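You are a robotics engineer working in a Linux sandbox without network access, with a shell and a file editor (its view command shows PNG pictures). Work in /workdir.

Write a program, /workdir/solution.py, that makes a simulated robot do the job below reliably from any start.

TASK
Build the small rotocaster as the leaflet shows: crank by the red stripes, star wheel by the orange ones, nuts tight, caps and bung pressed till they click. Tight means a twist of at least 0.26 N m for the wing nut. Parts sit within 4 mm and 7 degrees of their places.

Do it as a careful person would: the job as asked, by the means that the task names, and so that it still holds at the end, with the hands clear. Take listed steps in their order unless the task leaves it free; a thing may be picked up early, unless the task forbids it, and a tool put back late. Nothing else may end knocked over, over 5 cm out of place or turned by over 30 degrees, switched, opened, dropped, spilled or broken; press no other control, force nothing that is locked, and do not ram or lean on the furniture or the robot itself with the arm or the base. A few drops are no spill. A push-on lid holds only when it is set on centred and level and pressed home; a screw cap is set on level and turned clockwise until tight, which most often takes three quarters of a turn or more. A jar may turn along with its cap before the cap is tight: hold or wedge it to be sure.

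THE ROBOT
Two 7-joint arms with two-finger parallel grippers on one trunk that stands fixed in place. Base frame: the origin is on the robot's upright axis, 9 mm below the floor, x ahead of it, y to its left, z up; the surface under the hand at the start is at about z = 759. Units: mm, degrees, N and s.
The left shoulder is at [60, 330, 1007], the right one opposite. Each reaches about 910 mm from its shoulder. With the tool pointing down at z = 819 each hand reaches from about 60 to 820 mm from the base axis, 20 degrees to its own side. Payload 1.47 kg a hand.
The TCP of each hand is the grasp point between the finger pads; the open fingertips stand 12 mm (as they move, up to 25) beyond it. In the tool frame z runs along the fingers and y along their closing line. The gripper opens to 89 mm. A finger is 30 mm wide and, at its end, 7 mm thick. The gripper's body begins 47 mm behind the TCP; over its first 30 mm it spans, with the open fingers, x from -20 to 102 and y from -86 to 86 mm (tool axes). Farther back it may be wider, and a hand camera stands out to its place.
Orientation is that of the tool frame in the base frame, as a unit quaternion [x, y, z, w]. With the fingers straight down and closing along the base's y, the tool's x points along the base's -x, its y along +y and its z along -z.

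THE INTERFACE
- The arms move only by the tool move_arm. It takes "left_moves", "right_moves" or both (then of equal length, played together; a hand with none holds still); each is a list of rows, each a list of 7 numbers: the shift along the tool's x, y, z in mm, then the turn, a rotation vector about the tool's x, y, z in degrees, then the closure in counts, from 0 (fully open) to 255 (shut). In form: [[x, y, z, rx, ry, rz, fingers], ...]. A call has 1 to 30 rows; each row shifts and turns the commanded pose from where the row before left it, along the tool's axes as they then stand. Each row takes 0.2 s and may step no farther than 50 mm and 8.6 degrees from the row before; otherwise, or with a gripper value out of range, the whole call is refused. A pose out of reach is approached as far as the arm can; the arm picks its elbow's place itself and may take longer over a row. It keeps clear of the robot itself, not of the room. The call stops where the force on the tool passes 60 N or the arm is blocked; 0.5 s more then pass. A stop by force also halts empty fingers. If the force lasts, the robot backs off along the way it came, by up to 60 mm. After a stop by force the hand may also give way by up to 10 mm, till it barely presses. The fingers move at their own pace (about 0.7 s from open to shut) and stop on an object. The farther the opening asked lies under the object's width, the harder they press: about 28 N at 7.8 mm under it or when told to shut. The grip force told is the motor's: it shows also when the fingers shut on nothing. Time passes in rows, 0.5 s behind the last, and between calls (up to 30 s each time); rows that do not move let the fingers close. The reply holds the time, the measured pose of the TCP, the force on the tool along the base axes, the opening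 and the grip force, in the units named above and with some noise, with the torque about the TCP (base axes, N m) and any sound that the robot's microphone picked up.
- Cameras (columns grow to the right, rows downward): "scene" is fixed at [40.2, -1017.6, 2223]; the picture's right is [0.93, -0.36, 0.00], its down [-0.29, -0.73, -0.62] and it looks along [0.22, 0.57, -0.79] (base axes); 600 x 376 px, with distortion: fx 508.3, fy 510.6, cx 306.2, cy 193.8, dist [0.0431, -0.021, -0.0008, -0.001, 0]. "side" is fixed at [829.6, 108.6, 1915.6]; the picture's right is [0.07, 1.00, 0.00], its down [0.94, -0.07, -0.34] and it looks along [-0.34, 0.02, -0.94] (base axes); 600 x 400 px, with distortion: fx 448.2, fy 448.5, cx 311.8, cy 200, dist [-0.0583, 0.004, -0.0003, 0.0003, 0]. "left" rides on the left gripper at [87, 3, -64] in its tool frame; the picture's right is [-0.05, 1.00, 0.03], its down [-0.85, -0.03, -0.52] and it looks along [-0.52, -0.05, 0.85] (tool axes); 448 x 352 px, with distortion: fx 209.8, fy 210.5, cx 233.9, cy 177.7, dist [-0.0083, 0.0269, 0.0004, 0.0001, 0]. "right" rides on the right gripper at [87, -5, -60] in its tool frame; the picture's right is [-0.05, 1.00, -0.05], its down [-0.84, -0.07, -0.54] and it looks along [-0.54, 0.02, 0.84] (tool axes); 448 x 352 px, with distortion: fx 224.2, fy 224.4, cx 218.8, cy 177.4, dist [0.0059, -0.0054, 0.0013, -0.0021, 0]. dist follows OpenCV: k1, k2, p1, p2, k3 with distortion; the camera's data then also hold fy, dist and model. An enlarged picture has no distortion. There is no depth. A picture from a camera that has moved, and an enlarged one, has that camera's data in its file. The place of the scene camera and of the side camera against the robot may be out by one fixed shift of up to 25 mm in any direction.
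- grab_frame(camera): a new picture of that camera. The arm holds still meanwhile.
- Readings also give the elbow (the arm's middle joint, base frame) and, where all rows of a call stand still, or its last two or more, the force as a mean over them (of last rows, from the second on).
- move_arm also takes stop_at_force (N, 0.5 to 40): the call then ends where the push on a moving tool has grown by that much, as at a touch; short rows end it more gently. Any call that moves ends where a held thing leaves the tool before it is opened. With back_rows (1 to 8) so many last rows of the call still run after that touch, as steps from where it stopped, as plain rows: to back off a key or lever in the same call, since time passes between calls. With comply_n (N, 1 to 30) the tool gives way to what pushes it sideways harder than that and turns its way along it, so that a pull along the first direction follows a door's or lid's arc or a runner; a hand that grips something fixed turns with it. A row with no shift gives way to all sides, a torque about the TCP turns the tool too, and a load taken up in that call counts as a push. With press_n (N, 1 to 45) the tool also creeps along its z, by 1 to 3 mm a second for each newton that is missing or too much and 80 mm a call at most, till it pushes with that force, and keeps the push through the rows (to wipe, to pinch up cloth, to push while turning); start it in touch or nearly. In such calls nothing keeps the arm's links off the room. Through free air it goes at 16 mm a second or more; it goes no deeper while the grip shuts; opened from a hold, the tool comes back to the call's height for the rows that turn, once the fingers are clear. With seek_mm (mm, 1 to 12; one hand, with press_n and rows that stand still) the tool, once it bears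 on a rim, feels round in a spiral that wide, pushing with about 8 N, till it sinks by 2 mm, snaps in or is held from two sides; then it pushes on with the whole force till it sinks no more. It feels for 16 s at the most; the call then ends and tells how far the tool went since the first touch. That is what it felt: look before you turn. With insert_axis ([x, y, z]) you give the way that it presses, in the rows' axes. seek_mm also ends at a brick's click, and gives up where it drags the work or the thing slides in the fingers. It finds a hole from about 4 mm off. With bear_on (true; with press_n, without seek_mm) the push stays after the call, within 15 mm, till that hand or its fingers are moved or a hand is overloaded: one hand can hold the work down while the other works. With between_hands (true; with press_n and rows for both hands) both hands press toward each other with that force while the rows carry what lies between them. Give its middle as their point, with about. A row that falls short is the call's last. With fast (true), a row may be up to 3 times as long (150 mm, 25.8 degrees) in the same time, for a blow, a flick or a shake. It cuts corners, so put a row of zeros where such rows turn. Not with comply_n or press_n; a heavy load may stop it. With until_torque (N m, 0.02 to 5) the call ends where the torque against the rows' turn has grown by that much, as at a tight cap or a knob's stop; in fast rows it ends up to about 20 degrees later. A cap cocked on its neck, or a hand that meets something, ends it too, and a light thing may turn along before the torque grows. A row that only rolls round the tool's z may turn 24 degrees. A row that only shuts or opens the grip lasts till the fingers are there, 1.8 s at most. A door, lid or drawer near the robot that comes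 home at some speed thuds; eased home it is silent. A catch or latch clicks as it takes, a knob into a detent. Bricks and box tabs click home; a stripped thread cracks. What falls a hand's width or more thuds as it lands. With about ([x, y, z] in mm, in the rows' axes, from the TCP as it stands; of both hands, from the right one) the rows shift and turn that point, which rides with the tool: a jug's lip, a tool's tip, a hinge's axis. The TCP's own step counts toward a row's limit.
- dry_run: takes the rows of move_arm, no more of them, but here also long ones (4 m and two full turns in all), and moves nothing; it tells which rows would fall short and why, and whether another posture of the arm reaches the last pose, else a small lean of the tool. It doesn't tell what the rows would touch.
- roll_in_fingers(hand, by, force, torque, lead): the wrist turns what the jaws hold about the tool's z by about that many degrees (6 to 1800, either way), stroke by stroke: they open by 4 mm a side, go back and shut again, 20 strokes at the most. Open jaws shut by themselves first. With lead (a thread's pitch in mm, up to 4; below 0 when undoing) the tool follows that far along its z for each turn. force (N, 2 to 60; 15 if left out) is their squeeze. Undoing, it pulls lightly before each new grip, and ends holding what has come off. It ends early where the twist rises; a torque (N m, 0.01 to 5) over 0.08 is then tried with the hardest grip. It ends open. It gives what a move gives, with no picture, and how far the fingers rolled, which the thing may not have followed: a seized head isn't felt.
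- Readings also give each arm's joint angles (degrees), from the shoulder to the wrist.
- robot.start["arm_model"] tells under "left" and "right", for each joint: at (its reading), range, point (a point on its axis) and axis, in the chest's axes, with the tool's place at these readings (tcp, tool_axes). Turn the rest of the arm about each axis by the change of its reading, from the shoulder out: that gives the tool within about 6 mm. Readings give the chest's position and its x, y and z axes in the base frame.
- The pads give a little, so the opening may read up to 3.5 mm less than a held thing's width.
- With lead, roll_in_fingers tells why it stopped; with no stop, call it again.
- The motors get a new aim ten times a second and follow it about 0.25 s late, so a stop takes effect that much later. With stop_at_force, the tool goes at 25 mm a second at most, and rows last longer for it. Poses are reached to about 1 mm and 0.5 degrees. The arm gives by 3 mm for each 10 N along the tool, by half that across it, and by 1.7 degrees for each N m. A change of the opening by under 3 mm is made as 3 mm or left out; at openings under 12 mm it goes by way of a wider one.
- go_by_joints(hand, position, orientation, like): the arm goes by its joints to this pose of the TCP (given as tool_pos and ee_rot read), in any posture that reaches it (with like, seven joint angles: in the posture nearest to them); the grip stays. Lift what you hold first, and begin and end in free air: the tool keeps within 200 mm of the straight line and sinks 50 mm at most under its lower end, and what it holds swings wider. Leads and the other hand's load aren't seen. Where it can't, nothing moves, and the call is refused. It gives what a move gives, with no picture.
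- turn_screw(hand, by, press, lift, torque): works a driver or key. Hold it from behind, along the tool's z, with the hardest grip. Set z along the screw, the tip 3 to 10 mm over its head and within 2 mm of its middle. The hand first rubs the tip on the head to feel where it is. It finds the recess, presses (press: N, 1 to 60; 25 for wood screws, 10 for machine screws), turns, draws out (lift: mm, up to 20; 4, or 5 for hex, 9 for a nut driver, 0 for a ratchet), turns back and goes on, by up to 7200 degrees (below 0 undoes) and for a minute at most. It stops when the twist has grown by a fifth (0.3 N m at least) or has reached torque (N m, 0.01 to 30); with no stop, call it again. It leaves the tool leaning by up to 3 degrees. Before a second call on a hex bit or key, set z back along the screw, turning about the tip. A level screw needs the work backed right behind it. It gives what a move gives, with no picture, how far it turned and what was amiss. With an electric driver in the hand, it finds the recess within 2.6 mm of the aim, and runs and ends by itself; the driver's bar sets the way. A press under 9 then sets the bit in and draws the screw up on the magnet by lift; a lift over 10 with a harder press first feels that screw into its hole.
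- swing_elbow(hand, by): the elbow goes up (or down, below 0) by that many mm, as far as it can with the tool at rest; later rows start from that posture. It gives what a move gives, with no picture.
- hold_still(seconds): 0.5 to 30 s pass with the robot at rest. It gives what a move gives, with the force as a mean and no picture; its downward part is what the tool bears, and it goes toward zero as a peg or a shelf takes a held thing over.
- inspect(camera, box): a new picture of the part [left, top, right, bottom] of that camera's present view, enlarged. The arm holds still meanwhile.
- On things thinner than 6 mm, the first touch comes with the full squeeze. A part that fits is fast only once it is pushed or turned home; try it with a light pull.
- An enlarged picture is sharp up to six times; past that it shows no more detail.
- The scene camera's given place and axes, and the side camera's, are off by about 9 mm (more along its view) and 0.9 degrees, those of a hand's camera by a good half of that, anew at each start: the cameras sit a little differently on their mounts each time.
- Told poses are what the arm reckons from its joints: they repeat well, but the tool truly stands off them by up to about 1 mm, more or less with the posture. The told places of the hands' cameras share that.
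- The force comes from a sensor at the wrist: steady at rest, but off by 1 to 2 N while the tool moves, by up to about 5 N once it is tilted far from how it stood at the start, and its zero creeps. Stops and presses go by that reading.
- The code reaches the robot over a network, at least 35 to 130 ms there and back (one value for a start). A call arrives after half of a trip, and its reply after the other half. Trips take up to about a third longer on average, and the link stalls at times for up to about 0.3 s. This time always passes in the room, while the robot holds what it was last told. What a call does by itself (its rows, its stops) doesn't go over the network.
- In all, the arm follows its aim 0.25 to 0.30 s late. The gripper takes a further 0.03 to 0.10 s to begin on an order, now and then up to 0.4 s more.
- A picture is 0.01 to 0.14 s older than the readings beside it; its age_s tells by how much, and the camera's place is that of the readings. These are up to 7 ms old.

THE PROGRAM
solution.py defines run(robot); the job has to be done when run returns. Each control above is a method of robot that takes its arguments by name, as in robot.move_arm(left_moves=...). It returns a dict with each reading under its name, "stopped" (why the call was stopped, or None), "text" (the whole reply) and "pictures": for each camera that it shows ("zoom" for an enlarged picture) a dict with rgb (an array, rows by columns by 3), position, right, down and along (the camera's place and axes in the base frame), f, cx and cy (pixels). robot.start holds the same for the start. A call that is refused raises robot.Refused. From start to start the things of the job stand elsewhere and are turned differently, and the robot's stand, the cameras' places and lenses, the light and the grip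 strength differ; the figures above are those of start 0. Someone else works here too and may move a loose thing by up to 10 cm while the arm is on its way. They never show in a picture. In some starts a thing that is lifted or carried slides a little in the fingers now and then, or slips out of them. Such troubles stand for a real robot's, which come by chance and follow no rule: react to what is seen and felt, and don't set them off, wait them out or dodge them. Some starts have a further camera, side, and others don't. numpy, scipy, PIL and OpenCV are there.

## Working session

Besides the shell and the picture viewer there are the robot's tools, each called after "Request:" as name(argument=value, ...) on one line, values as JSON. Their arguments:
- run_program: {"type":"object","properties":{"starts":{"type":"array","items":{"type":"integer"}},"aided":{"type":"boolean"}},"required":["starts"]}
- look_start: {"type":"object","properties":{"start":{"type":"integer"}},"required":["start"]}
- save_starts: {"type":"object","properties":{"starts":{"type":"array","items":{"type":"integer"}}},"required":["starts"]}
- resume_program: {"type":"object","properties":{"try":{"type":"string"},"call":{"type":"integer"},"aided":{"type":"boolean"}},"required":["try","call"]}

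Start 0 reads:
clock: 0.0
left_tool_pos: [413.4, 207.7, 1018.0]
left_ee_rot: [0.001, 1.0, 0.0, 0.0]
left_contact_force: [0.0, 0.0, 0.0]
left_moment: [0.0, 0.0, 0.0]
left_finger_gap: 88.8
left_grasp_force: 0.1
left_joint angles: [71.4, -29.2, -43.1, 127.8, -20.2, 75.3, -142.6]
left_elbow: [58.9, 445.1, 1280.9]
right_tool_pos: [367.5, -134.9, 1111.6]
right_ee_rot: [0.0, 1.0, 0.0, 0.0]
right_contact_force: [0.0, 0.0, 0.0]
right_moment: [0.0, 0.0, 0.0]
right_finger_gap: 88.8
right_grasp_force: 0.1
right_joint angles: [57.8, -23.0, -19.6, 114.2, -7.5, 87.6, -140.1]
right_elbow: [38.0, -398.0, 1296.1]
chest position: [-0.0, 0.1, 1007.0]
chest axes: [[1.0, 0.0, 0.0], [0.0, 1.0, 0.0], [0.0, 0.0, 1.0]]
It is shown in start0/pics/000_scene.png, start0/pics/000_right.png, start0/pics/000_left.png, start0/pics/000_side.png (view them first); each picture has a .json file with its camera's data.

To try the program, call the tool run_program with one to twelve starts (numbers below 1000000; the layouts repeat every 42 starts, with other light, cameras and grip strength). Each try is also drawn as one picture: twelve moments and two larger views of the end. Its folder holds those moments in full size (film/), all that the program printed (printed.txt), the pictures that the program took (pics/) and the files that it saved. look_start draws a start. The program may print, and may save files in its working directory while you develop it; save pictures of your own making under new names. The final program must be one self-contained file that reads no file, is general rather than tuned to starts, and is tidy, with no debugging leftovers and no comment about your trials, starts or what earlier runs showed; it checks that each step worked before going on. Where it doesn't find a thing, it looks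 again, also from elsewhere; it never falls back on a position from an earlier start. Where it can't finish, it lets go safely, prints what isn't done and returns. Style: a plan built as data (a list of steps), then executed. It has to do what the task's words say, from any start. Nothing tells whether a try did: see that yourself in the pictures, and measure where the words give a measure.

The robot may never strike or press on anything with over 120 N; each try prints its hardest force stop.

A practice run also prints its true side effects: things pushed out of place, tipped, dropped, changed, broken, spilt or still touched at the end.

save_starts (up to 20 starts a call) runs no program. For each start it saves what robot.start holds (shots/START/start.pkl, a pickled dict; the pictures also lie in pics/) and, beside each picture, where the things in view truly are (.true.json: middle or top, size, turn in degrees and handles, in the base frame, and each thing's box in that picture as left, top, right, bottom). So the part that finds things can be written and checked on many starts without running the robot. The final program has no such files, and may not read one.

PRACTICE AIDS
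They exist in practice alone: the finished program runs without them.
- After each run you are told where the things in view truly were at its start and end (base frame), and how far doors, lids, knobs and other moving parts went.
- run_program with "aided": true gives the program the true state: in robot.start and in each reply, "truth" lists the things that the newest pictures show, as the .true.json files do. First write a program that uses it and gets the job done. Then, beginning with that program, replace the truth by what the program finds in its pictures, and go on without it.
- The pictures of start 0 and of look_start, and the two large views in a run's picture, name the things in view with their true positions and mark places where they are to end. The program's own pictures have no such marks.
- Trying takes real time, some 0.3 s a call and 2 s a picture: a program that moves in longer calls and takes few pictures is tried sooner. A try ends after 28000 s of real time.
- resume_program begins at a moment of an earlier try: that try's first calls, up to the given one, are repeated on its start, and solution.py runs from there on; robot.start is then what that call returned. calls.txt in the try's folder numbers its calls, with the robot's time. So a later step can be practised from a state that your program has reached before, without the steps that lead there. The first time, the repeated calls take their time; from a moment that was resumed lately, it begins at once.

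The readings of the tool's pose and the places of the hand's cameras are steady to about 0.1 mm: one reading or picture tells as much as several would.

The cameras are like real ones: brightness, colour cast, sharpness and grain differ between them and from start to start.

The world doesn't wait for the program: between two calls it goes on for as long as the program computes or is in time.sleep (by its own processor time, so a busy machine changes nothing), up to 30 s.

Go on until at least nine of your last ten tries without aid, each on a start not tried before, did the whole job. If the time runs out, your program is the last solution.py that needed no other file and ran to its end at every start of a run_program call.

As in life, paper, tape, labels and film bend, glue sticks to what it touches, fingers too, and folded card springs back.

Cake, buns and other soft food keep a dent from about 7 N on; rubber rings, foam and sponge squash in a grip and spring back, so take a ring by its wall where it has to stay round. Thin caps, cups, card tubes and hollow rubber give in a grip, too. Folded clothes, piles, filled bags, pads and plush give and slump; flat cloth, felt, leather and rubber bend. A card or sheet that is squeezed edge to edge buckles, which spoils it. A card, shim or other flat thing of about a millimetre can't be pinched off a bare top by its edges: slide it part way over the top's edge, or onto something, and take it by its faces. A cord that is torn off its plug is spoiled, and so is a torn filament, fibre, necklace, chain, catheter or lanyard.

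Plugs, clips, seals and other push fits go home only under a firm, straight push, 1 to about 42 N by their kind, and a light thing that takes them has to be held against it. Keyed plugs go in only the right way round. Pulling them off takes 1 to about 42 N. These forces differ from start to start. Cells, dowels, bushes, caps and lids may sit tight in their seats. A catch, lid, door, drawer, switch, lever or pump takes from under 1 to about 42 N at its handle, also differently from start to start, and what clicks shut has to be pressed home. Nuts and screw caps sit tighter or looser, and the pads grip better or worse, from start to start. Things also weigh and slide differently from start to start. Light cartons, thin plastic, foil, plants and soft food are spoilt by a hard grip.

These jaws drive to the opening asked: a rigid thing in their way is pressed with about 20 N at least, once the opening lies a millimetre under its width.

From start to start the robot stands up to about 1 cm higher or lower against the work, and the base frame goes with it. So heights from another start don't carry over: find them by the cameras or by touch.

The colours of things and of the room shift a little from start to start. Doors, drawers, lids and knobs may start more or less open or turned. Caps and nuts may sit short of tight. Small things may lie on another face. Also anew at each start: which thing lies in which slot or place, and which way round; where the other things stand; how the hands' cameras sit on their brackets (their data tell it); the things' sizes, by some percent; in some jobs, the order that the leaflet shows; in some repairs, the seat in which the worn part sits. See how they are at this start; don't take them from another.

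```bash
cd /workdir && ls -laR . | head -50 && cat start0/pics/*.json && nproc && free -g && python3 -c "import cv2,scipy,numpy;print(cv2.__version__,scipy.__version__,numpy.__version__)"
```

```text
.:
total 16
drwxr-xr-x  4 agent agent 4096 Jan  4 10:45 .
drwxr-xr-x 22 root  root  4096 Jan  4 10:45 ..
drwxr-xr-x  2 agent agent 4096 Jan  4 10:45 pics
drwxr-xr-x  3 agent agent 4096 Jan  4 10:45 start0

./pics:
total 8
drwxr-xr-x 2 agent agent 4096 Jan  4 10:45 .
drwxr-xr-x 4 agent agent 4096 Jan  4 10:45 ..

./start0:
total 12
drwxr-xr-x 3 agent agent 4096 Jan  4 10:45 .
drwxr-xr-x 4 agent agent 4096 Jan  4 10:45 ..
drwxr-xr-x 2 agent agent 4096 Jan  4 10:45 pics

./start0/pics:
total 1224
drwxr-xr-x 2 agent agent   4096 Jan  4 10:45 .
drwxr-xr-x 3 agent agent   4096 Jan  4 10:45 ..
-rw-r--r-- 1 agent agent    274 Jan  1  1970 000_left.json
-rw-r--r-- 1 agent agent 251818 Jan  1  1970 000_left.png
-rw-r--r-- 1 agent agent    275 Jan  1  1970 000_right.json
-rw-r--r-- 1 agent agent 242559 Jan  1  1970 000_right.png
-rw-r--r-- 1 agent agent    273 Jan  1  1970 000_scene.json
-rw-r--r-- 1 agent agent 375592 Jan  1  1970 000_scene.png
-rw-r--r-- 1 agent agent    272 Jan  1  1970 000_side.json
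-rw-r--r-- 1 agent agent 350061 Jan  1  1970 000_side.png
{"position": [326.4, 210.3, 1083.6], "right": [0.0571, 0.9979, -0.03], "down": [0.8527, -0.0332, 0.5214], "along": [0.5192, -0.0554, -0.8528], "f": 209.8, "cx": 233.9, "cy": 177.7, "fy": 210.5, "dist": [-0.0083, 0.0269, 0.0004, 0.0001, 0], "model": "radial", "age_s": 0.131}{"position": [280.7, -139.5, 1172.6], "right": [0.0534, 0.9973, 0.0518], "down": [0.8411, -0.0727, 0.536], "along": [0.5383, 0.0149, -0.8427], "f": 224.2, "cx": 218.8, "cy": 177.4, "fy": 224.4, "dist": [0.0059, -0.0054, 0.0013, -0.0021, 0], "model": "radial", "age_s": 0.132}{"position": [40.2, -1017.6, 2223.0], "right": [0.931, -0.365, 0.0], "down": [-0.2876, -0.7336, -0.6158], "along": [0.2247, 0.5733, -0.7879], "f": 508.3, "cx": 306.2, "cy": 193.8, "fy": 510.6, "dist": [0.0431, -0.021, -0.0008, -0.001, 0], "model": "radial", "age_s": 0.108}{"position": [829.6, 108.6, 1915.6], "right": [0.0724, 0.9974, 0.0], "down": [0.9371, -0.068, -0.3423], "along": [-0.3414, 0.0248, -0.9396], "f": 448.2, "cx": 311.8, "cy": 200.0, "fy": 448.5, "dist": [-0.0583, 0.004, -0.0003, 0.0003, 0], "model": "radial", "age_s": 0.127}2
               total        used        free      shared  buff/cache   available
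Mem:               3           0           3           0           0           3
Swap:              0           0           0
4.12.0 1.16.1 2.3.5
```

View /workdir/start0/pics/000_scene.png

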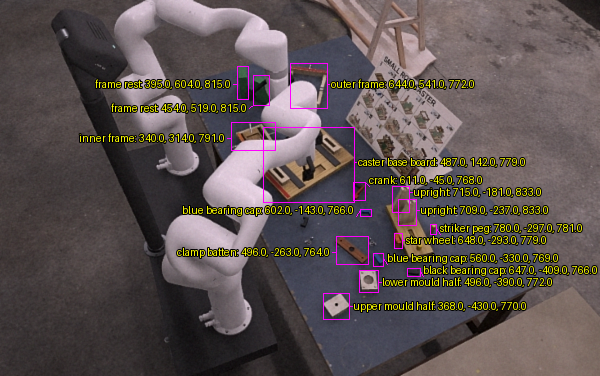

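View /workdir/start0/pics/000_right.png

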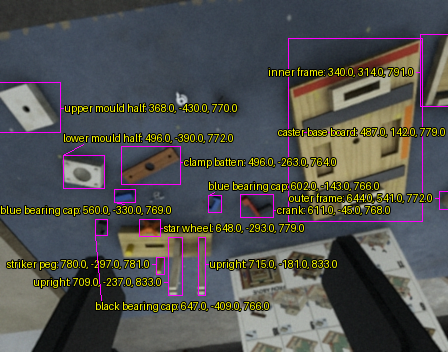

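View /workdir/start0/pics/000_left.png

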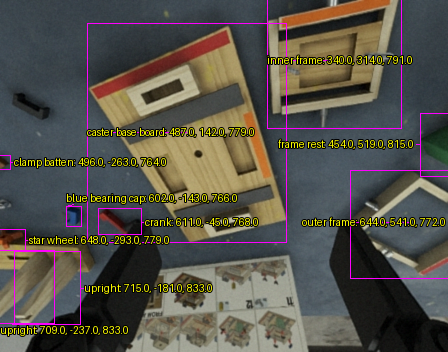

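View /workdir/start0/pics/000_side.png

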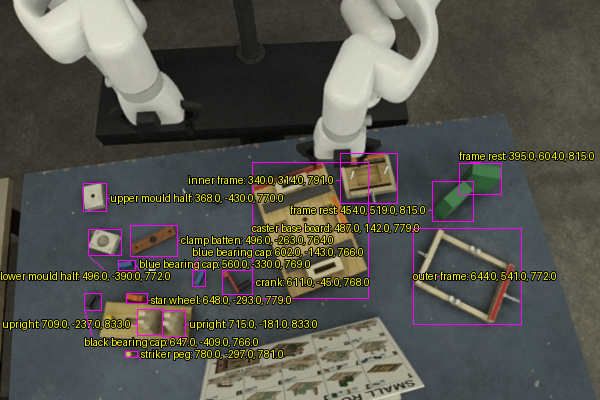

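Request:
save_starts(starts=[0,1,2,3,4,5,6,7,8,9,10,11,12,13,14,15,16,17,18,19])

```text
shots/0: start.pkl, pics/000_scene.true.json, pics/000_right.true.json, pics/000_left.true.json, pics/000_side.true.json
shots/1: start.pkl, pics/000_scene.true.json, pics/000_right.true.json, pics/000_left.true.json, pics/000_side.true.json
shots/2: start.pkl, pics/000_scene.true.json, pics/000_right.true.json, pics/000_left.true.json, pics/000_side.true.json
shots/3: start.pkl, pics/000_scene.true.json, pics/000_right.true.json, pics/000_left.true.json, pics/000_side.true.json
shots/4: start.pkl, pics/000_scene.true.json, pics/000_right.true.json, pics/000_left.true.json, pics/000_side.true.json
shots/5: start.pkl, pics/000_scene.true.json, pics/000_right.true.json, pics/000_left.true.json, pics/000_side.true.json
shots/6: start.pkl, pics/000_scene.true.json, pics/000_right.true.json, pics/000_left.true.json, pics/000_side.true.json
shots/7: start.pkl, pics/000_scene.true.json, pics/000_right.true.json, pics/000_left.true.json, pics/000_side.true.json
shots/8: start.pkl, pics/000_scene.true.json, pics/000_right.true.json, pics/000_left.true.json, pics/000_side.true.json
shots/9: start.pkl, pics/000_scene.true.json, pics/000_right.true.json, pics/000_left.true.json, pics/000_side.true.json
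shots/10: start.pkl, pics/000_scene.true.json, pics/000_right.true.json, pics/000_left.true.json, pics/000_side.true.json
shots/11: start.pkl, pics/000_scene.true.json, pics/000_right.true.json, pics/000_left.true.json, pics/000_side.true.json
shots/12: start.pkl, pics/000_scene.true.json, pics/000_right.true.json, pics/000_left.true.json, pics/000_side.true.json
shots/13: start.pkl, pics/000_scene.true.json, pics/000_right.true.json, pics/000_left.true.json, pics/000_side.true.json
shots/14: start.pkl, pics/000_scene.true.json, pics/000_right.true.json, pics/000_left.true.json, pics/000_side.true.json
shots/15: start.pkl, pics/000_scene.true.json, pics/000_right.true.json, pics/000_left.true.json, pics/000_side.true.json
shots/16: start.pkl, pics/000_scene.true.json, pics/000_right.true.json, pics/000_left.true.json, pics/000_side.true.json
shots/17: start.pkl, pics/000_scene.true.json, pics/000_right.true.json, pics/000_left.true.json, pics/000_side.true.json
shots/18: start.pkl, pics/000_scene.true.json, pics/000_right.true.json, pics/000_left.true.json, pics/000_side.true.json
shots/19: start.pkl, pics/000_scene.true.json, pics/000_right.true.json, pics/000_left.true.json, pics/000_side.true.json
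```

```bash
cd /workdir && ls shots/0 shots/0/pics; for f in shots/0/pics/*.true.json; do echo $f; cat $f; echo; done; pip list 2>/dev/null; which gcc g++ cc clang
```

```text
shots/0:
pics
start.pkl

shots/0/pics:
000_left.json
000_left.png
000_left.true.json
000_right.json
000_right.png
000_right.true.json
000_scene.json
000_scene.png
000_scene.true.json
000_side.json
000_side.png
000_side.true.json
shots/0/pics/000_left.true.json
{"time_s": 0.0, "things": [{"name": "caster base board", "centre": [487.0, 142.0, 779.0], "size": [317.0, 205.0, 40.0], "yaw": -163.0, "tilt": 0, "foot_top_z": [759.0, 799.0], "box": [87, 23, 286, 242]}, {"name": "upright", "centre": [715.0, -181.0, 833.0], "size": [56.0, 14.0, 132.0], "yaw": 174.0, "tilt": 0, "foot_top_z": [767.0, 899.0], "box": [14, 251, 80, 324]}, {"name": "frame rest", "centre": [454.0, 519.0, 815.0], "size": [75.0, 34.0, 111.0], "yaw": 126.0, "tilt": 0, "foot_top_z": [759.0, 870.0], "box": [420, 113, 470, 176]}, {"name": "upright", "centre": [709.0, -237.0, 833.0], "size": [56.0, 14.0, 132.0], "yaw": 174.0, "tilt": 0, "foot_top_z": [767.0, 899.0], "box": [-8, 250, 54, 323]}, {"name": "frame rest", "centre": [395.0, 604.0, 815.0], "size": [75.0, 34.0, 111.0], "yaw": -104.0, "tilt": 0, "foot_top_z": [759.0, 870.0]}, {"name": "striker peg", "centre": [780.0, -297.0, 781.0], "size": [13.0, 13.0, 44.0], "yaw": -173.0, "tilt": 0, "foot_top_z": [759.0, 803.0]}, {"name": "outer frame", "centre": [644.0, 541.0, 772.0], "size": [283.0, 159.0, 26.0], "yaw": 58.0, "tilt": 0, "foot_top_z": [759.0, 785.0], "box": [350, 170, 472, 278]}, {"name": "inner frame", "centre": [340.0, 314.0, 791.0], "size": [140.0, 184.0, 64.0], "yaw": -84.0, "tilt": 0, "foot_top_z": [759.0, 824.0], "box": [267, -9, 401, 128]}, {"name": "star wheel", "centre":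 [648.0, -293.0, 779.0], "size": [40.0, 13.0, 40.0], "yaw": 78.0, "tilt": 0, "foot_top_z": [759.0, 800.0], "box": [-3, 229, 25, 250]}, {"name": "crank", "centre": [611.0, -45.0, 768.0], "size": [50.0, 66.0, 17.0], "yaw": 119.0, "tilt": 0, "foot_top_z": [759.0, 776.0], "box": [98, 208, 141, 234]}, {"name": "lower mould half", "centre": [496.0, -390.0, 772.0], "size": [65.0, 50.0, 25.0], "yaw": -109.0, "tilt": 0, "foot_top_z": [759.0, 784.0]}, {"name": "upper mould half", "centre": [368.0, -430.0, 770.0], "size": [65.0, 50.0, 21.0], "yaw": 12.0, "tilt": 0, "foot_top_z": [759.0, 780.0]}, {"name": "clamp batten", "centre": [496.0, -263.0, 764.0], "size": [119.0, 30.0, 9.0], "yaw": 114.0, "tilt": 0, "foot_top_z": [759.0, 769.0], "box": [-1, 155, 10, 169]}, {"name": "blue bearing cap", "centre": [560.0, -330.0, 769.0], "size": [36.0, 13.0, 19.0], "yaw": -82.0, "tilt": 0, "foot_top_z": [759.0, 778.0]}, {"name": "blue bearing cap", "centre": [602.0, -143.0, 766.0], "size": [36.0, 13.0, 19.0], "yaw": 155.0, "tilt": 90, "foot_top_z": [759.0, 772.0], "box": [66, 206, 81, 226]}, {"name": "black bearing cap", "centre": [647.0, -409.0, 766.0], "size": [36.0, 13.0, 19.0], "yaw": -29.0, "tilt": 90, "foot_top_z": [759.0, 772.0]}]}
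shots/0/pics/000_right.true.json
{"time_s": 0.0, "things": [{"name": "caster base board", "centre": [487.0, 142.0, 779.0], "size": [317.0, 205.0, 40.0], "yaw": -163.0, "tilt": 0, "foot_top_z": [759.0, 799.0], "box": [288, 38, 422, 221]}, {"name": "upright", "centre": [715.0, -181.0, 833.0], "size": [56.0, 14.0, 132.0], "yaw": 174.0, "tilt": 0, "foot_top_z": [767.0, 899.0], "box": [198, 237, 205, 295]}, {"name": "frame rest", "centre": [454.0, 519.0, 815.0], "size": [75.0, 34.0, 111.0], "yaw": 126.0, "tilt": 0, "foot_top_z": [759.0, 870.0]}, {"name": "upright", "centre": [709.0, -237.0, 833.0], "size": [56.0, 14.0, 132.0], "yaw": 174.0, "tilt": 0, "foot_top_z": [767.0, 899.0], "box": [168, 237, 182, 295]}, {"name": "frame rest", "centre": [395.0, 604.0, 815.0], "size": [75.0, 34.0, 111.0], "yaw": -104.0, "tilt": 0, "foot_top_z": [759.0, 870.0]}, {"name": "striker peg", "centre": [780.0, -297.0, 781.0], "size": [13.0, 13.0, 44.0], "yaw": -173.0, "tilt": 0, "foot_top_z": [759.0, 803.0], "box": [156, 257, 164, 274]}, {"name": "outer frame", "centre": [644.0, 541.0, 772.0], "size": [283.0, 159.0, 26.0], "yaw": 58.0, "tilt": 0, "foot_top_z": [759.0, 785.0], "box": [439, 191, 451, 209]}, {"name": "inner frame", "centre": [340.0, 314.0, 791.0], "size": [140.0, 184.0, 64.0], "yaw": -84.0, "tilt": 0, "foot_top_z": [759.0, 824.0], "box": [420, 34, 450, 106]}, {"name": "star wheel", "centre": [648.0, -293.0, 779.0], "size": [40.0, 13.0, 40.0], "yaw": 78.0, "tilt": 0, "foot_top_z": [759.0, 800.0], "box": [139, 219, 160, 236]}, {"name": "crank", "centre": [611.0, -45.0, 768.0], "size": [50.0, 66.0, 17.0], "yaw": 119.0, "tilt": 0, "foot_top_z": [759.0, 776.0], "box": [240, 194, 273, 217]}, {"name": "lower mould half", "centre": [496.0, -390.0, 772.0], "size": [65.0, 50.0, 25.0], "yaw":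 -109.0, "tilt": 0, "foot_top_z": [759.0, 784.0], "box": [63, 155, 104, 188]}, {"name": "upper mould half", "centre": [368.0, -430.0, 770.0], "size": [65.0, 50.0, 21.0], "yaw": 12.0, "tilt": 0, "foot_top_z": [759.0, 780.0], "box": [-3, 82, 60, 132]}, {"name": "clamp batten", "centre": [496.0, -263.0, 764.0], "size": [119.0, 30.0, 9.0], "yaw": 114.0, "tilt": 0, "foot_top_z": [759.0, 769.0], "box": [121, 146, 180, 184]}, {"name": "blue bearing cap", "centre": [560.0, -330.0, 769.0], "size": [36.0, 13.0, 19.0], "yaw": -82.0, "tilt": 0, "foot_top_z": [759.0, 778.0], "box": [114, 189, 135, 202]}, {"name": "blue bearing cap", "centre": [602.0, -143.0, 766.0], "size": [36.0, 13.0, 19.0], "yaw": 155.0, "tilt": 90, "foot_top_z": [759.0, 772.0], "box": [208, 195, 221, 212]}, {"name": "black bearing cap", "centre": [647.0, -409.0, 766.0], "size": [36.0, 13.0, 19.0], "yaw": -29.0, "tilt": 90, "foot_top_z": [759.0, 772.0], "box": [95, 219, 107, 235]}]}
shots/0/pics/000_scene.true.json
{"time_s": 0.0, "things": [{"name": "caster base board", "centre": [487.0, 142.0, 779.0], "size": [317.0, 205.0, 40.0], "yaw": -163.0, "tilt": 0, "foot_top_z": [759.0, 799.0], "box": [263, 127, 354, 202]}, {"name": "upright", "centre": [715.0, -181.0, 833.0], "size": [56.0, 14.0, 132.0], "yaw": 174.0, "tilt": 0, "foot_top_z": [767.0, 899.0], "box": [392, 186, 409, 212]}, {"name": "frame rest", "centre": [454.0, 519.0, 815.0], "size": [75.0, 34.0, 111.0], "yaw": 126.0, "tilt": 0, "foot_top_z": [759.0, 870.0], "box": [253, 75, 269, 105]}, {"name": "upright", "centre": [709.0, -237.0, 833.0], "size": [56.0, 14.0, 132.0], "yaw": 174.0, "tilt": 0, "foot_top_z": [767.0, 899.0], "box": [398, 199, 416, 225]}, {"name": "frame rest", "centre": [395.0, 604.0, 815.0], "size": [75.0, 34.0, 111.0], "yaw": -104.0, "tilt":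 0, "foot_top_z": [759.0, 870.0], "box": [237, 66, 248, 99]}, {"name": "striker peg", "centre": [780.0, -297.0, 781.0], "size": [13.0, 13.0, 44.0], "yaw": -173.0, "tilt": 0, "foot_top_z": [759.0, 803.0], "box": [430, 224, 436, 234]}, {"name": "outer frame", "centre": [644.0, 541.0, 772.0], "size": [283.0, 159.0, 26.0], "yaw": 58.0, "tilt": 0, "foot_top_z": [759.0, 785.0], "box": [290, 63, 327, 108]}, {"name": "inner frame", "centre": [340.0, 314.0, 791.0], "size": [140.0, 184.0, 64.0], "yaw": -84.0, "tilt": 0, "foot_top_z": [759.0, 824.0], "box": [231, 122, 275, 150]}, {"name": "star wheel", "centre": [648.0, -293.0, 779.0], "size": [40.0, 13.0, 40.0], "yaw": 78.0, "tilt": 0, "foot_top_z": [759.0, 800.0], "box": [394, 233, 402, 248]}, {"name": "crank", "centre": [611.0, -45.0, 768.0], "size": [50.0, 66.0, 17.0], "yaw": 119.0, "tilt": 0, "foot_top_z": [759.0, 776.0], "box": [353, 182, 365, 200]}, {"name": "lower mould half", "centre": [496.0, -390.0, 772.0], "size": [65.0, 50.0, 25.0], "yaw": -109.0, "tilt": 0, "foot_top_z": [759.0, 784.0], "box": [359, 270, 378, 292]}, {"name": "upper mould half", "centre": [368.0, -430.0, 770.0], "size": [65.0, 50.0, 21.0], "yaw": 12.0, "tilt": 0, "foot_top_z": [759.0, 780.0], "box": [323, 293, 349, 319]}, {"name": "clamp batten", "centre": [496.0, -263.0, 764.0], "size": [119.0, 30.0, 9.0], "yaw": 114.0, "tilt": 0, "foot_top_z": [759.0, 769.0], "box": [336, 236, 368, 264]}, {"name": "blue bearing cap", "centre": [560.0, -330.0, 769.0], "size": [36.0, 13.0, 19.0], "yaw": -82.0, "tilt": 0, "foot_top_z": [759.0, 778.0], "box": [373, 253, 383, 266]}, {"name": "blue bearing cap", "centre": [602.0, -143.0, 766.0], "size": [36.0, 13.0, 19.0], "yaw": 155.0, "tilt": 90, "foot_top_z": [759.0, 772.0], "box": [360, 209, 371, 216]}, {"name": "black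 bearing cap", "centre": [647.0, -409.0, 766.0], "size": [36.0, 13.0, 19.0], "yaw": -29.0, "tilt": 90, "foot_top_z": [759.0, 772.0], "box": [407, 268, 420, 276]}]}
shots/0/pics/000_side.true.json
{"time_s": 0.0, "things": [{"name": "caster base board", "centre": [487.0, 142.0, 779.0], "size": [317.0, 205.0, 40.0], "yaw": -163.0, "tilt": 0, "foot_top_z": [759.0, 799.0], "box": [252, 162, 368, 298]}, {"name": "upright", "centre": [715.0, -181.0, 833.0], "size": [56.0, 14.0, 132.0], "yaw": 174.0, "tilt": 0, "foot_top_z": [767.0, 899.0], "box": [162, 310, 185, 336]}, {"name": "frame rest", "centre": [454.0, 519.0, 815.0], "size": [75.0, 34.0, 111.0], "yaw": 126.0, "tilt": 0, "foot_top_z": [759.0, 870.0], "box": [432, 181, 473, 221]}, {"name": "upright", "centre": [709.0, -237.0, 833.0], "size": [56.0, 14.0, 132.0], "yaw": 174.0, "tilt": 0, "foot_top_z": [767.0, 899.0], "box": [137, 309, 162, 335]}, {"name": "frame rest", "centre": [395.0, 604.0, 815.0], "size": [75.0, 34.0, 111.0], "yaw": -104.0, "tilt": 0, "foot_top_z": [759.0, 870.0], "box": [459, 163, 501, 194]}, {"name": "striker peg", "centre": [780.0, -297.0, 781.0], "size": [13.0, 13.0, 44.0], "yaw": -173.0, "tilt": 0, "foot_top_z": [759.0, 803.0], "box": [125, 351, 137, 357]}, {"name": "outer frame", "centre": [644.0, 541.0, 772.0], "size": [283.0, 159.0, 26.0], "yaw": 58.0, "tilt": 0, "foot_top_z": [759.0, 785.0], "box": [413, 228, 521, 324]}, {"name": "inner frame", "centre": [340.0, 314.0, 791.0], "size": [140.0, 184.0, 64.0], "yaw": -84.0, "tilt": 0, "foot_top_z": [759.0, 824.0], "box": [340, 153, 397, 203]}, {"name": "star wheel", "centre": [648.0, -293.0, 779.0], "size": [40.0, 13.0, 40.0], "yaw": 78.0, "tilt": 0, "foot_top_z": [759.0, 800.0], "box": [126, 293, 147, 303]}, {"name": "crank", "centre": [611.0, -45.0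, 768.0], "size": [50.0, 66.0, 17.0], "yaw": 119.0, "tilt": 0, "foot_top_z": [759.0, 776.0], "box": [222, 270, 252, 294]}, {"name": "lower mould half", "centre": [496.0, -390.0, 772.0], "size": [65.0, 50.0, 25.0], "yaw": -109.0, "tilt": 0, "foot_top_z": [759.0, 784.0], "box": [88, 229, 121, 255]}, {"name": "upper mould half", "centre": [368.0, -430.0, 770.0], "size": [65.0, 50.0, 21.0], "yaw": 12.0, "tilt": 0, "foot_top_z": [759.0, 780.0], "box": [83, 183, 106, 211]}, {"name": "clamp batten", "centre": [496.0, -263.0, 764.0], "size": [119.0, 30.0, 9.0], "yaw": 114.0, "tilt": 0, "foot_top_z": [759.0, 769.0], "box": [130, 225, 177, 256]}, {"name": "blue bearing cap", "centre": [560.0, -330.0, 769.0], "size": [36.0, 13.0, 19.0], "yaw": -82.0, "tilt": 0, "foot_top_z": [759.0, 778.0], "box": [118, 260, 135, 270]}, {"name": "blue bearing cap", "centre": [602.0, -143.0, 766.0], "size": [36.0, 13.0, 19.0], "yaw": 155.0, "tilt": 90, "foot_top_z": [759.0, 772.0], "box": [192, 270, 205, 286]}, {"name": "black bearing cap", "centre": [647.0, -409.0, 766.0], "size": [36.0, 13.0, 19.0], "yaw": -29.0, "tilt": 90, "foot_top_z": [759.0, 772.0], "box": [84, 293, 101, 310]}]}which: no gcc in (/usr/local/sbin:/usr/local/bin:/usr/sbin:/usr/bin:/sbin:/bin)
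which: no g++ in (/usr/local/sbin:/usr/local/bin:/usr/sbin:/usr/bin:/sbin:/bin)
which: no cc in (/usr/local/sbin:/usr/local/bin:/usr/sbin:/usr/bin:/sbin:/bin)
which: no clang in (/usr/local/sbin:/usr/local/bin:/usr/sbin:/usr/bin:/sbin:/bin)
```

Request:
run_program(starts=[0], aided=true)

```text
start 0: the program ran to its end; ended at 2 s after 10 calls; force stops 0; side effects: none; picture: runs/002_start0/film.png
truly, at the start (base frame, mm): caster base board middle [487.0, 142.0, 779.0], turned -163.0 degrees; upright middle [715.0, -181.0, 833.0], turned 174.0 degrees; frame rest middle [454.0, 519.0, 815.0], turned 126.0 degrees; upright middle [709.0, -237.0, 833.0], turned 174.0 degrees; frame rest middle [395.0, 604.0, 815.0], turned -104.0 degrees; striker peg middle [780.0, -297.0, 781.0], turned -173.0 degrees; outer frame middle [644.0, 541.0, 772.0], turned 58.0 degrees; inner frame middle [340.0, 314.0, 791.0], turned -84.0 degrees; star wheel middle [648.0, -293.0, 779.0], turned 78.0 degrees; crank middle [611.0, -45.0, 768.0], turned 119.0 degrees; lower mould half middle [496.0, -390.0, 772.0], turned -109.0 degrees; upper mould half middle [368.0, -430.0, 770.0], turned 12.0 degrees; clamp batten middle [496.0, -263.0, 764.0], turned 114.0 degrees; blue bearing cap middle [560.0, -330.0, 769.0], turned -82.0 degrees; blue bearing cap middle [602.0, -143.0, 766.0], turned 155.0 degrees; black bearing cap middle [647.0, -409.0, 766.0], turned -29.0 degrees
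truly, at the end (base frame, mm): caster base board middle [487.0, 142.0, 779.0], turned -163.0 degrees; upright middle [715.0, -181.0, 833.0], turned 174.0 degrees; frame rest middle [454.0, 519.0, 815.0], turned 126.0 degrees; upright middle [709.0, -237.0, 833.0], turned 174.0 degrees; frame rest middle [395.0, 604.0, 815.0], turned -104.0 degrees; striker peg middle [780.0, -297.0, 781.0], turned -173.0 degrees; outer frame middle [644.0, 541.0, 772.0], turned 58.0 degrees; inner frame middle [340.0, 314.0, 791.0], turned -84.0 degrees; star wheel middle [648.0, -293.0, 779.0], turned 78.0 degrees; crank middle [611.0, -45.0, 768.0], turned 119.0 degrees; lower mould half middle [496.0, -390.0, 772.0], turned -109.0 degrees; upper mould half middle [368.0, -430.0, 770.0], turned 12.0 degrees; clamp batten middle [496.0, -263.0, 764.0], turned 114.0 degrees; blue bearing cap middle [560.0, -330.0, 769.0], turned -82.0 degrees; blue bearing cap middle [602.0, -143.0, 766.0], turned 155.0 degrees; black bearing cap middle [647.0, -409.0, 766.0], turned -29.0 degrees
', 'left hand would fall short': 'row 1 (row 1: joint 7 at its end (1 is at the shoulder); short by 298.0 mm and 0.0 degrees; no clear posture reaches the last pose from here)', 'truth': [{'name': 'caster base board', 'centre': [487.0, 142.0, 779.0], 'size': [317.0, 205.0, 40.0], 'yaw': -163.0, 'tilt': 0, 'foot_top_z': [759.0, 799.0]}, {'name': 'upright', 'centre': [715.0, -181.0, 833.0], 'size': [56.0, 14.0, 132.0], 'yaw': 174.0, 'tilt': 0, 'foot_top_z': [767.0, 899.0]}, {'name': 'frame rest', 'centre': [454.0, 519.0, 815.0], 'size': [75.0, 34.0, 111.0], 'yaw': 126.0, 'tilt': 0, 'foot_top_z': [759.0, 870.0]}, {'name': 'upright', 'centre': [709.0, -237.0, 833.0], 'size': [56.0, 14.0, 132.0], 'yaw': 174.0,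 'tilt': 0, 'foot_top_z': [767.0, 899.0]}, {'name': 'frame rest', 'centre': [395.0, 604.0, 815.0], 'size': [75.0, 34.0, 111.0], 'yaw': -104.0, 'tilt': 0, 'foot_top_z': [759.0, 870.0]}, {'name': 'striker peg', 'centre': [780.0, -297.0, 781.0], 'size': [13.0, 13.0, 44.0], 'yaw': -173.0, 'tilt': 0, 'foot_top_z': [759.0, 803.0]}, {'name': 'outer frame', 'centre': [644.0, 541.0, 772.0], 'size': [283.0, 159.0, 26.0], 'yaw': 58.0, 'tilt': 0, 'foot_top_z': [759.0, 785.0]}, {'name': 'inner frame', 'centre': [340.0, 314.0, 791.0], 'size': [140.0, 184.0, 64.0], 'yaw': -84.0, 'tilt': 0, 'foot_top_z': [759.0, 824.0]}, {'name': 'star wheel', 'centre': [648.0, -293.0, 779.0], 'size': [40.0, 13.0, 40.0], 'yaw': 78.0, 'tilt': 0, 'foot_top_z': [759.0, 800.0]}, {'name': 'crank', 'centre': [611.0, -45.0, 768.0], 'size': [50.0, 66.0, 17.0], 'yaw': 119.0, 'tilt': 0, 'foot_top_z': [759.0, 776.0]}, {'name': 'lower mould half', 'centre': [496.0, -390.0, 772.0], 'size': [65.0, 50.0, 25.0], 'yaw': -109.0, 'tilt': 0, 'foot_top_z': [759.0, 784.0]}, {'name': 'upper mould half', 'centre': [368.0, -430.0, 770.0], 'size': [65.0, 50.0, 21.0], 'yaw': 12.0, 'tilt': 0, 'foot_top_z': [759.0, 780.0]}, {'name': 'clamp batten', 'centre': [496.0, -263.0, 764.0], 'size': [119.0, 30.0, 9.0], 'yaw': 114.0, 'tilt': 0, 'foot_top_z': [759.0, 769.0]}, {'name': 'blue bearing cap', 'centre': [560.0, -330.0, 769.0], 'size': [36.0, 13.0, 19.0], 'yaw': -82.0, 'tilt': 0, 'foot_top_z': [759.0, 778.0]}, {'name': 'blue bearing cap', 'centre': [602.0, -143.0, 766.0], 'size': [36.0, 13.0, 19.0], 'yaw': 155.0, 'tilt': 90, 'foot_top_z': [759.0, 772.0]}, {'name': 'black bearing cap', 'centre': [647.0, -409.0, 766.0], 'size': [36.0, 13.0, 19.0], 'yaw': -29.0, 'tilt': 90, 'foot_top_z': [759.0, 772.0]}], 'pictures': {}}
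```

```bash
cd /workdir && ls -R runs | head -60; cut -c1-600 runs/002_start0/printed.txt | head -120; cat runs/002_start0/calls.txt; python3 -c "
import sys,os
for p in sys.path:
    if 'site-p' in p or 'dist-p' in p: print(p, os.listdir(p))"
```

```text
runs:
002_start0

runs/002_start0:
calls.txt
film
film.png
pics
printed.txt
solution.py

runs/002_start0/film:
00_0s.png
01_0s.png
02_0s.png
03_0s.png
04_0s.png
05_0s.png
06_2s.png
07_2s.png
08_2s.png
09_2s.png
10_2s.png
11_2s.png

runs/002_start0/pics:
000_left.json
000_left.png
000_right.json
000_right.png
000_scene.json
000_scene.png
000_side.json
000_side.png
001_zoom.json
001_zoom.png
002_zoom.json
002_zoom.png
003_zoom.json
003_zoom.png
004_zoom.json
004_zoom.png
005_zoom.json
005_zoom.png
006_zoom.json
006_zoom.png
007_zoom.json
007_zoom.png
009_left.json
009_left.png
2.81 times; it has an f, cx and cy of its own
{'position': array([   40.2, -1017.6,  2223. ]), 'right': array([ 0.931, -0.365,  0.   ]), 'down': array([-0.2876, -0.7336, -0.6158]), 'along': array([ 0.2247,  0.5733, -0.7879]), 'f': 1429.9, 'cx': 22.7, 'cy': 401.1, 'age_s': 0.121} (377, 600, 3)
2.80 times; it has an f, cx and cy of its own
{'position': array([ 326.4,  210.3, 1083.6]), 'right': array([ 0.0572,  0.9979, -0.0301]), 'down': array([ 0.8527, -0.0332,  0.5214]), 'along': array([ 0.5193, -0.0555, -0.8528]), 'f': 587.4, 'cx': 262.8, 'cy': -151.5, 'age_s': 0.129} (352, 448, 3)
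clock: 1.5
left_tool_pos: [413.2, 208.0, 1028.0]
left_ee_rot: [0.001, 1.0, 0.0, 0.0]
left_contact_force: [-0.1, -0.1, 0.2]
left_moment: [0.0, -0.02, 0.0]
left_finger_gap: 88.8
left_grasp_force: 0.0
left_joint angles: [71.3, -29.4, -42.5, 126.4, -19.9, 76.9, -142.7]
left_elbow: [58.0, 446.1, 1281.3]
right_tool_pos: [367.5, -134.9, 1111.6]
right_ee_rot: [0.0, 1.0, 0.0, 0.0]
right_contact_force: [-0.1, -0.3, 0.1]
right_moment: [0.05, -0.01, 0.0]
right_finger_gap: 88.8
right_grasp_force: 0.0
right_joint angles: [57.8, -23.0, -19.6, 114.2, -7.5, 87.6, -140.1]
right_elbow: [38.0, -398.0, 1296.1]
left joints allow a turn about the tool's z of: [80.0, -340.0]
chest position: [-0.0, 0.1, 1007.0]
chest axes: [[1.0, 0.0, 0.0], [0.0, 1.0, 0.0], [0.0, 0.0, 1.0]]
dict_keys(['stopped', 'text', 'clock', 'left_tool_pos', 'left_ee_rot', 'left_contact_force', 'left_moment', 'left_finger_gap', 'left_grasp_force', 'left_joint angles', 'left_elbow', 'right_tool_pos', 'right_ee_rot', 'right_contact_force', 'right_moment', 'right_finger_gap', 'right_grasp_force', 'right_joint angles', 'right_elbow', "left joints allow a turn about the tool's z of", 'chest position', 'chest axes', 'truth', 'pictures']) dict_keys([])
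taken
dict_keys(['stopped', 'text', 'taken', 'truth', 'pictures'])
{'stopped': None, 'text': 'left hand would fall short: row 1 (row 1: joint 7 at its end (1 is at the shoulder); short by 298.0 mm and 0.0 degrees; no clear posture reaches the last pose from here)', 'left hand would fall short': 'row 1 (row 1: joint 7 at its end (1 is at the shoulder); short by 298.0 mm and 0.0 degrees; no clear posture reaches the last pose from here)', 'truth': [{'name': 'caster base board', 'centre': [487.0, 142.0, 779.0], 'size': [317.0, 205.0, 40.0], 'yaw': -163.0, 'tilt': 0, 'foot_top_z': [759.0, 799.0]}, {'name': 'upright', 'centre': [715.0, -181.0, 833.0], 'size': [56.
1 0.1 s inspect
2 0.2 s inspect
3 0.3 s inspect
4 0.4 s inspect
5 0.5 s inspect
6 0.5 s inspect
7 0.6 s inspect
8 1.5 s move_arm
9 1.5 s grab_frame
10 1.6 s dry_run
```

View /workdir/runs/002_start0/film.png

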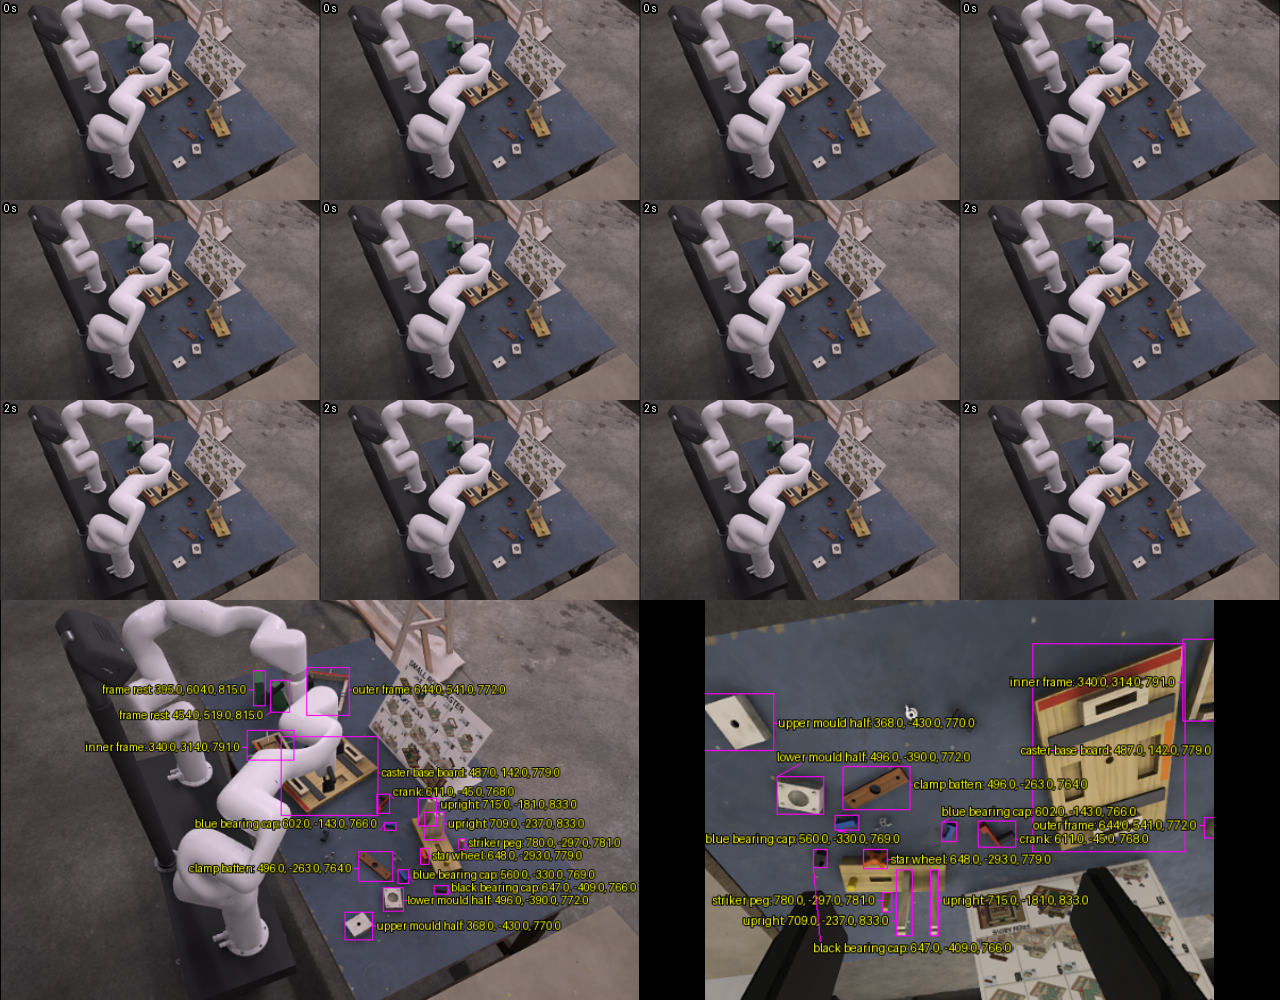

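View /workdir/runs/002_start0/pics/001_zoom.png

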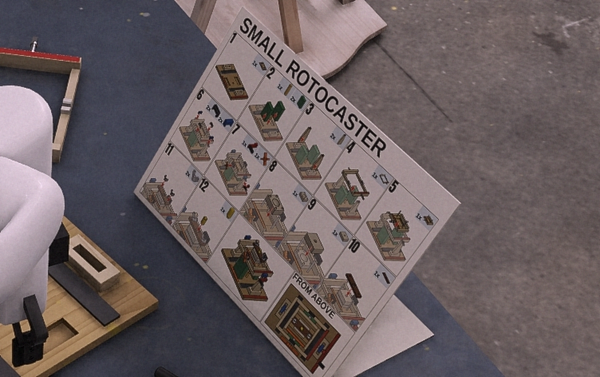

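```bash
cd /workdir && mkdir -p dev && cat > dev/mont.py <<'E'
import sys,cv2,numpy as np
def mont(ims,cols,scale=1.0):
    ims=[cv2.resize(i,None,fx=scale,fy=scale,interpolation=cv2.INTER_CUBIC if scale>1 else cv2.INTER_AREA) if scale!=1 else i for i in ims]
    h=max(i.shape[0] for i in ims);w=max(i.shape[1] for i in ims)
    rows=(len(ims)+cols-1)//cols
    o=np.zeros((rows*h,cols*w,3),np.uint8)
    for k,i in enumerate(ims):
        if i.ndim==2: i=np.dstack([i]*3)
        o[k//cols*h:k//cols*h+i.shape[0],k%cols*w:k%cols*w+i.shape[1]]=i
    return o
if __name__=='__main__':
    out,cols,scale=sys.argv[1],int(sys.argv[2]),float(sys.argv[3])
    ims=[]
    for f in sys.argv[4:]:
        i=cv2.imread(f)
        cv2.putText(i,f.split('/')[-1][:-4] if 'shots' not in f else f.split('/')[1],(2,12),0,0.45,(0,255,255),1)
        ims.append(i)
    cv2.imwrite(out,mont(ims,cols,scale))
E
python3 dev/mont.py /tmp/m.png 2 1 runs/002_start0/pics/00[3-6]_zoom.png
```

```text
(no output)
```

View /tmp/m.png

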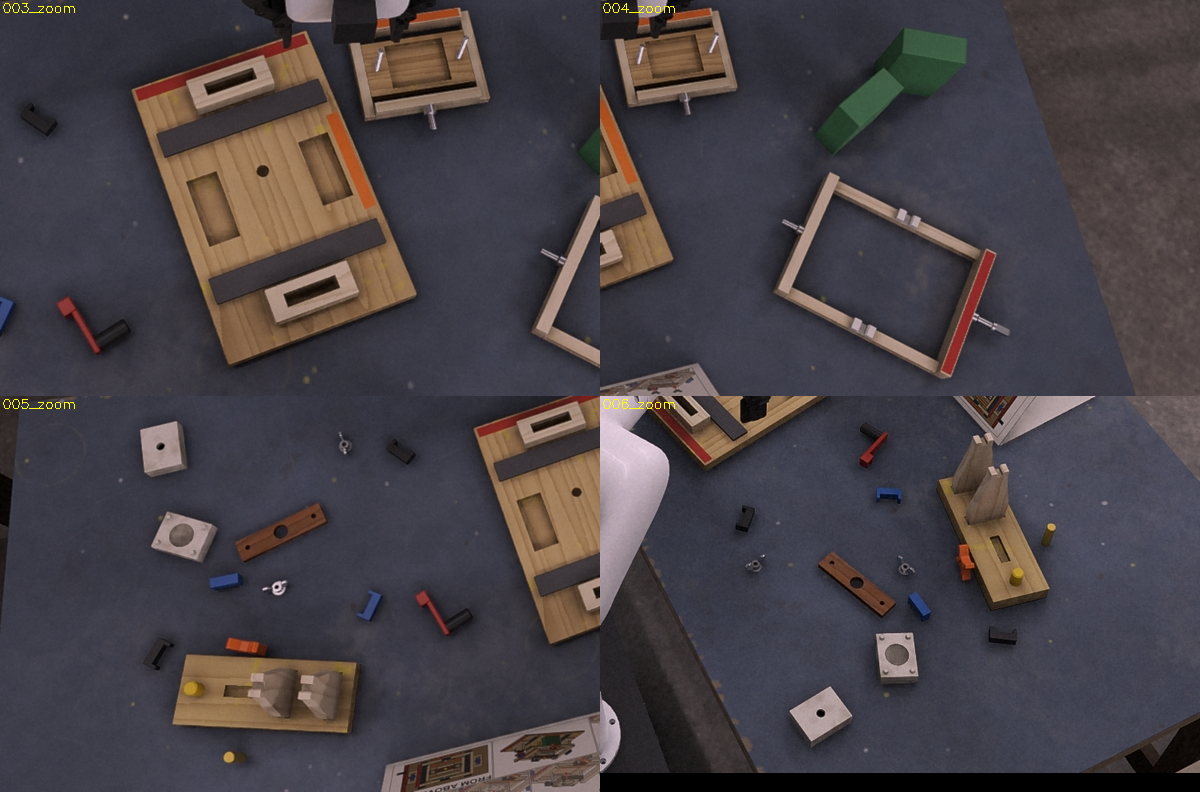

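```bash
cd /workdir && cat > dev/lib0.py <<'E'
import numpy as np, cv2, json, pickle, os
from scipy.spatial.transform import Rotation as Rot
def Rz(a): return Rot.from_euler('z',a,degrees=True).as_matrix()
def Ry(a): return Rot.from_euler('y',a,degrees=True).as_matrix()
def Rx(a): return Rot.from_euler('x',a,degrees=True).as_matrix()
DOWN=np.diag([-1.,1,-1])
class Bot:
    def __init__(s,robot):
        s.r=robot; s.last=robot.start; s.grip={'left':0,'right':0}; s.truth=robot.start.get('truth')
        s.cmd={h:s.pose(h) for h in('left','right')}
    def pose(s,h): return np.array(s.last[h+'_tool_pos'],float),Rot.from_quat(s.last[h+'_ee_rot']).as_matrix()
    def go(s,h,p=None,R=None,grip=None,step=40,ang=8,**kw):
        p0,R0=s.pose(h)
        p=p0 if p is None else np.array(p,float); R=R0 if R is None else R
        if grip is not None: s.grip[h]=grip
        rv=Rot.from_matrix(R0.T@R).as_rotvec()
        n=int(max(1,np.ceil(np.linalg.norm(p-p0)/step),np.ceil(np.degrees(np.linalg.norm(rv))/ang)))
        rows=[]
        for i in range(n):
            Ri=R0@Rot.from_rotvec(rv*i/n).as_matrix()
            rows.append([float(v) for v in list(Ri.T@(p-p0)/n)+list(np.degrees(rv)/n)]+[s.grip[h]])
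        for i in range(0,n,30):
            s.last=s.r.move_arm(**{h+'_moves':rows[i:i+30]},**kw)
            if s.last['stopped']: print('STOP',s.last['stopped']); break
        return s.last
    def frame(s,c): return s.r.grab_frame(camera=c)['pictures'][c]
    def zoom(s,c,P,z,pic=None):
        pic=pic or s.frame(c)
        H,W=pic['rgb'].shape[:2]
        u,v=proj(pic,P); w,h=W/z/2,H/z/2
        u=np.clip(u,w,W-w); v=np.clip(v,h,H-h)
        r=s.r.inspect(camera=c,box=[int(u-w),int(v-h),int(u+w),int(v+h)])
        s.truth=r.get('truth')
        return r['pictures']['zoom']
def proj(pic,P):
    d=np.asarray(P,float)-pic['position']
    z=d@pic['along']
    return np.stack([pic['cx']+pic['f']*(d@pic['right'])/z,pic['cy']+pic.get('fy',pic['f'])*(d@pic['down'])/z],-1)
E
cat dev/lib0.py > solution.py; cat >> solution.py <<'E'
def run(robot):
    print(os.getcwd(), os.cpu_count())
    b=Bot(robot)
    b.go('right',[367,-300,1111])
    b.go('left',[600,120,1080],Ry(-25)@DOWN)
    pic=b.frame('left')
    for v in range(3):
        for u in range(4):
            robot.inspect(camera='left',box=[60+u*80,70+v*65,60+u*80+100,70+v*65+79])
E
```

```text
(no output)
```

Request:
run_program(starts=[0], aided=true)

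```text
start 0: the program ran to its end; ended at 5 s after 15 calls; force stops 0; side effects: none; picture: runs/003_start0/film.png
truly, at the start (base frame, mm): caster base board middle [487.0, 142.0, 779.0], turned -163.0 degrees; upright middle [715.0, -181.0, 833.0], turned 174.0 degrees; frame rest middle [454.0, 519.0, 815.0], turned 126.0 degrees; upright middle [709.0, -237.0, 833.0], turned 174.0 degrees; frame rest middle [395.0, 604.0, 815.0], turned -104.0 degrees; striker peg middle [780.0, -297.0, 781.0], turned -173.0 degrees; outer frame middle [644.0, 541.0, 772.0], turned 58.0 degrees; inner frame middle [340.0, 314.0, 791.0], turned -84.0 degrees; star wheel middle [648.0, -293.0, 779.0], turned 78.0 degrees; crank middle [611.0, -45.0, 768.0], turned 119.0 degrees; lower mould half middle [496.0, -390.0, 772.0], turned -109.0 degrees; upper mould half middle [368.0, -430.0, 770.0], turned 12.0 degrees; clamp batten middle [496.0, -263.0, 764.0], turned 114.0 degrees; blue bearing cap middle [560.0, -330.0, 769.0], turned -82.0 degrees; blue bearing cap middle [602.0, -143.0, 766.0], turned 155.0 degrees; black bearing cap middle [647.0, -409.0, 766.0], turned -29.0 degrees
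truly, at the end (base frame, mm): caster base board middle [487.0, 142.0, 779.0], turned -163.0 degrees; upright middle [715.0, -181.0, 833.0], turned 174.0 degrees; frame rest middle [454.0, 519.0, 815.0], turned 126.0 degrees; upright middle [709.0, -237.0, 833.0], turned 174.0 degrees; frame rest middle [395.0, 604.0, 815.0], turned -104.0 degrees; striker peg middle [780.0, -297.0, 781.0], turned -173.0 degrees; outer frame middle [644.0, 541.0, 772.0], turned 58.0 degrees; inner frame middle [340.0, 314.0, 791.0], turned -84.0 degrees; star wheel middle [648.0, -293.0, 779.0], turned 78.0 degrees; crank middle [611.0, -45.0, 768.0], turned 119.0 degrees; lower mould half middle [496.0, -390.0, 772.0], turned -109.0 degrees; upper mould half middle [368.0, -430.0, 770.0], turned 12.0 degrees; clamp batten middle [496.0, -263.0, 764.0], turned 114.0 degrees; blue bearing cap middle [560.0, -330.0, 769.0], turned -82.0 degrees; blue bearing cap middle [602.0, -143.0, 766.0], turned 155.0 degrees; black bearing cap middle [647.0, -409.0, 766.0], turned -29.0 degrees
/workdir/runs/003_start0 2
```

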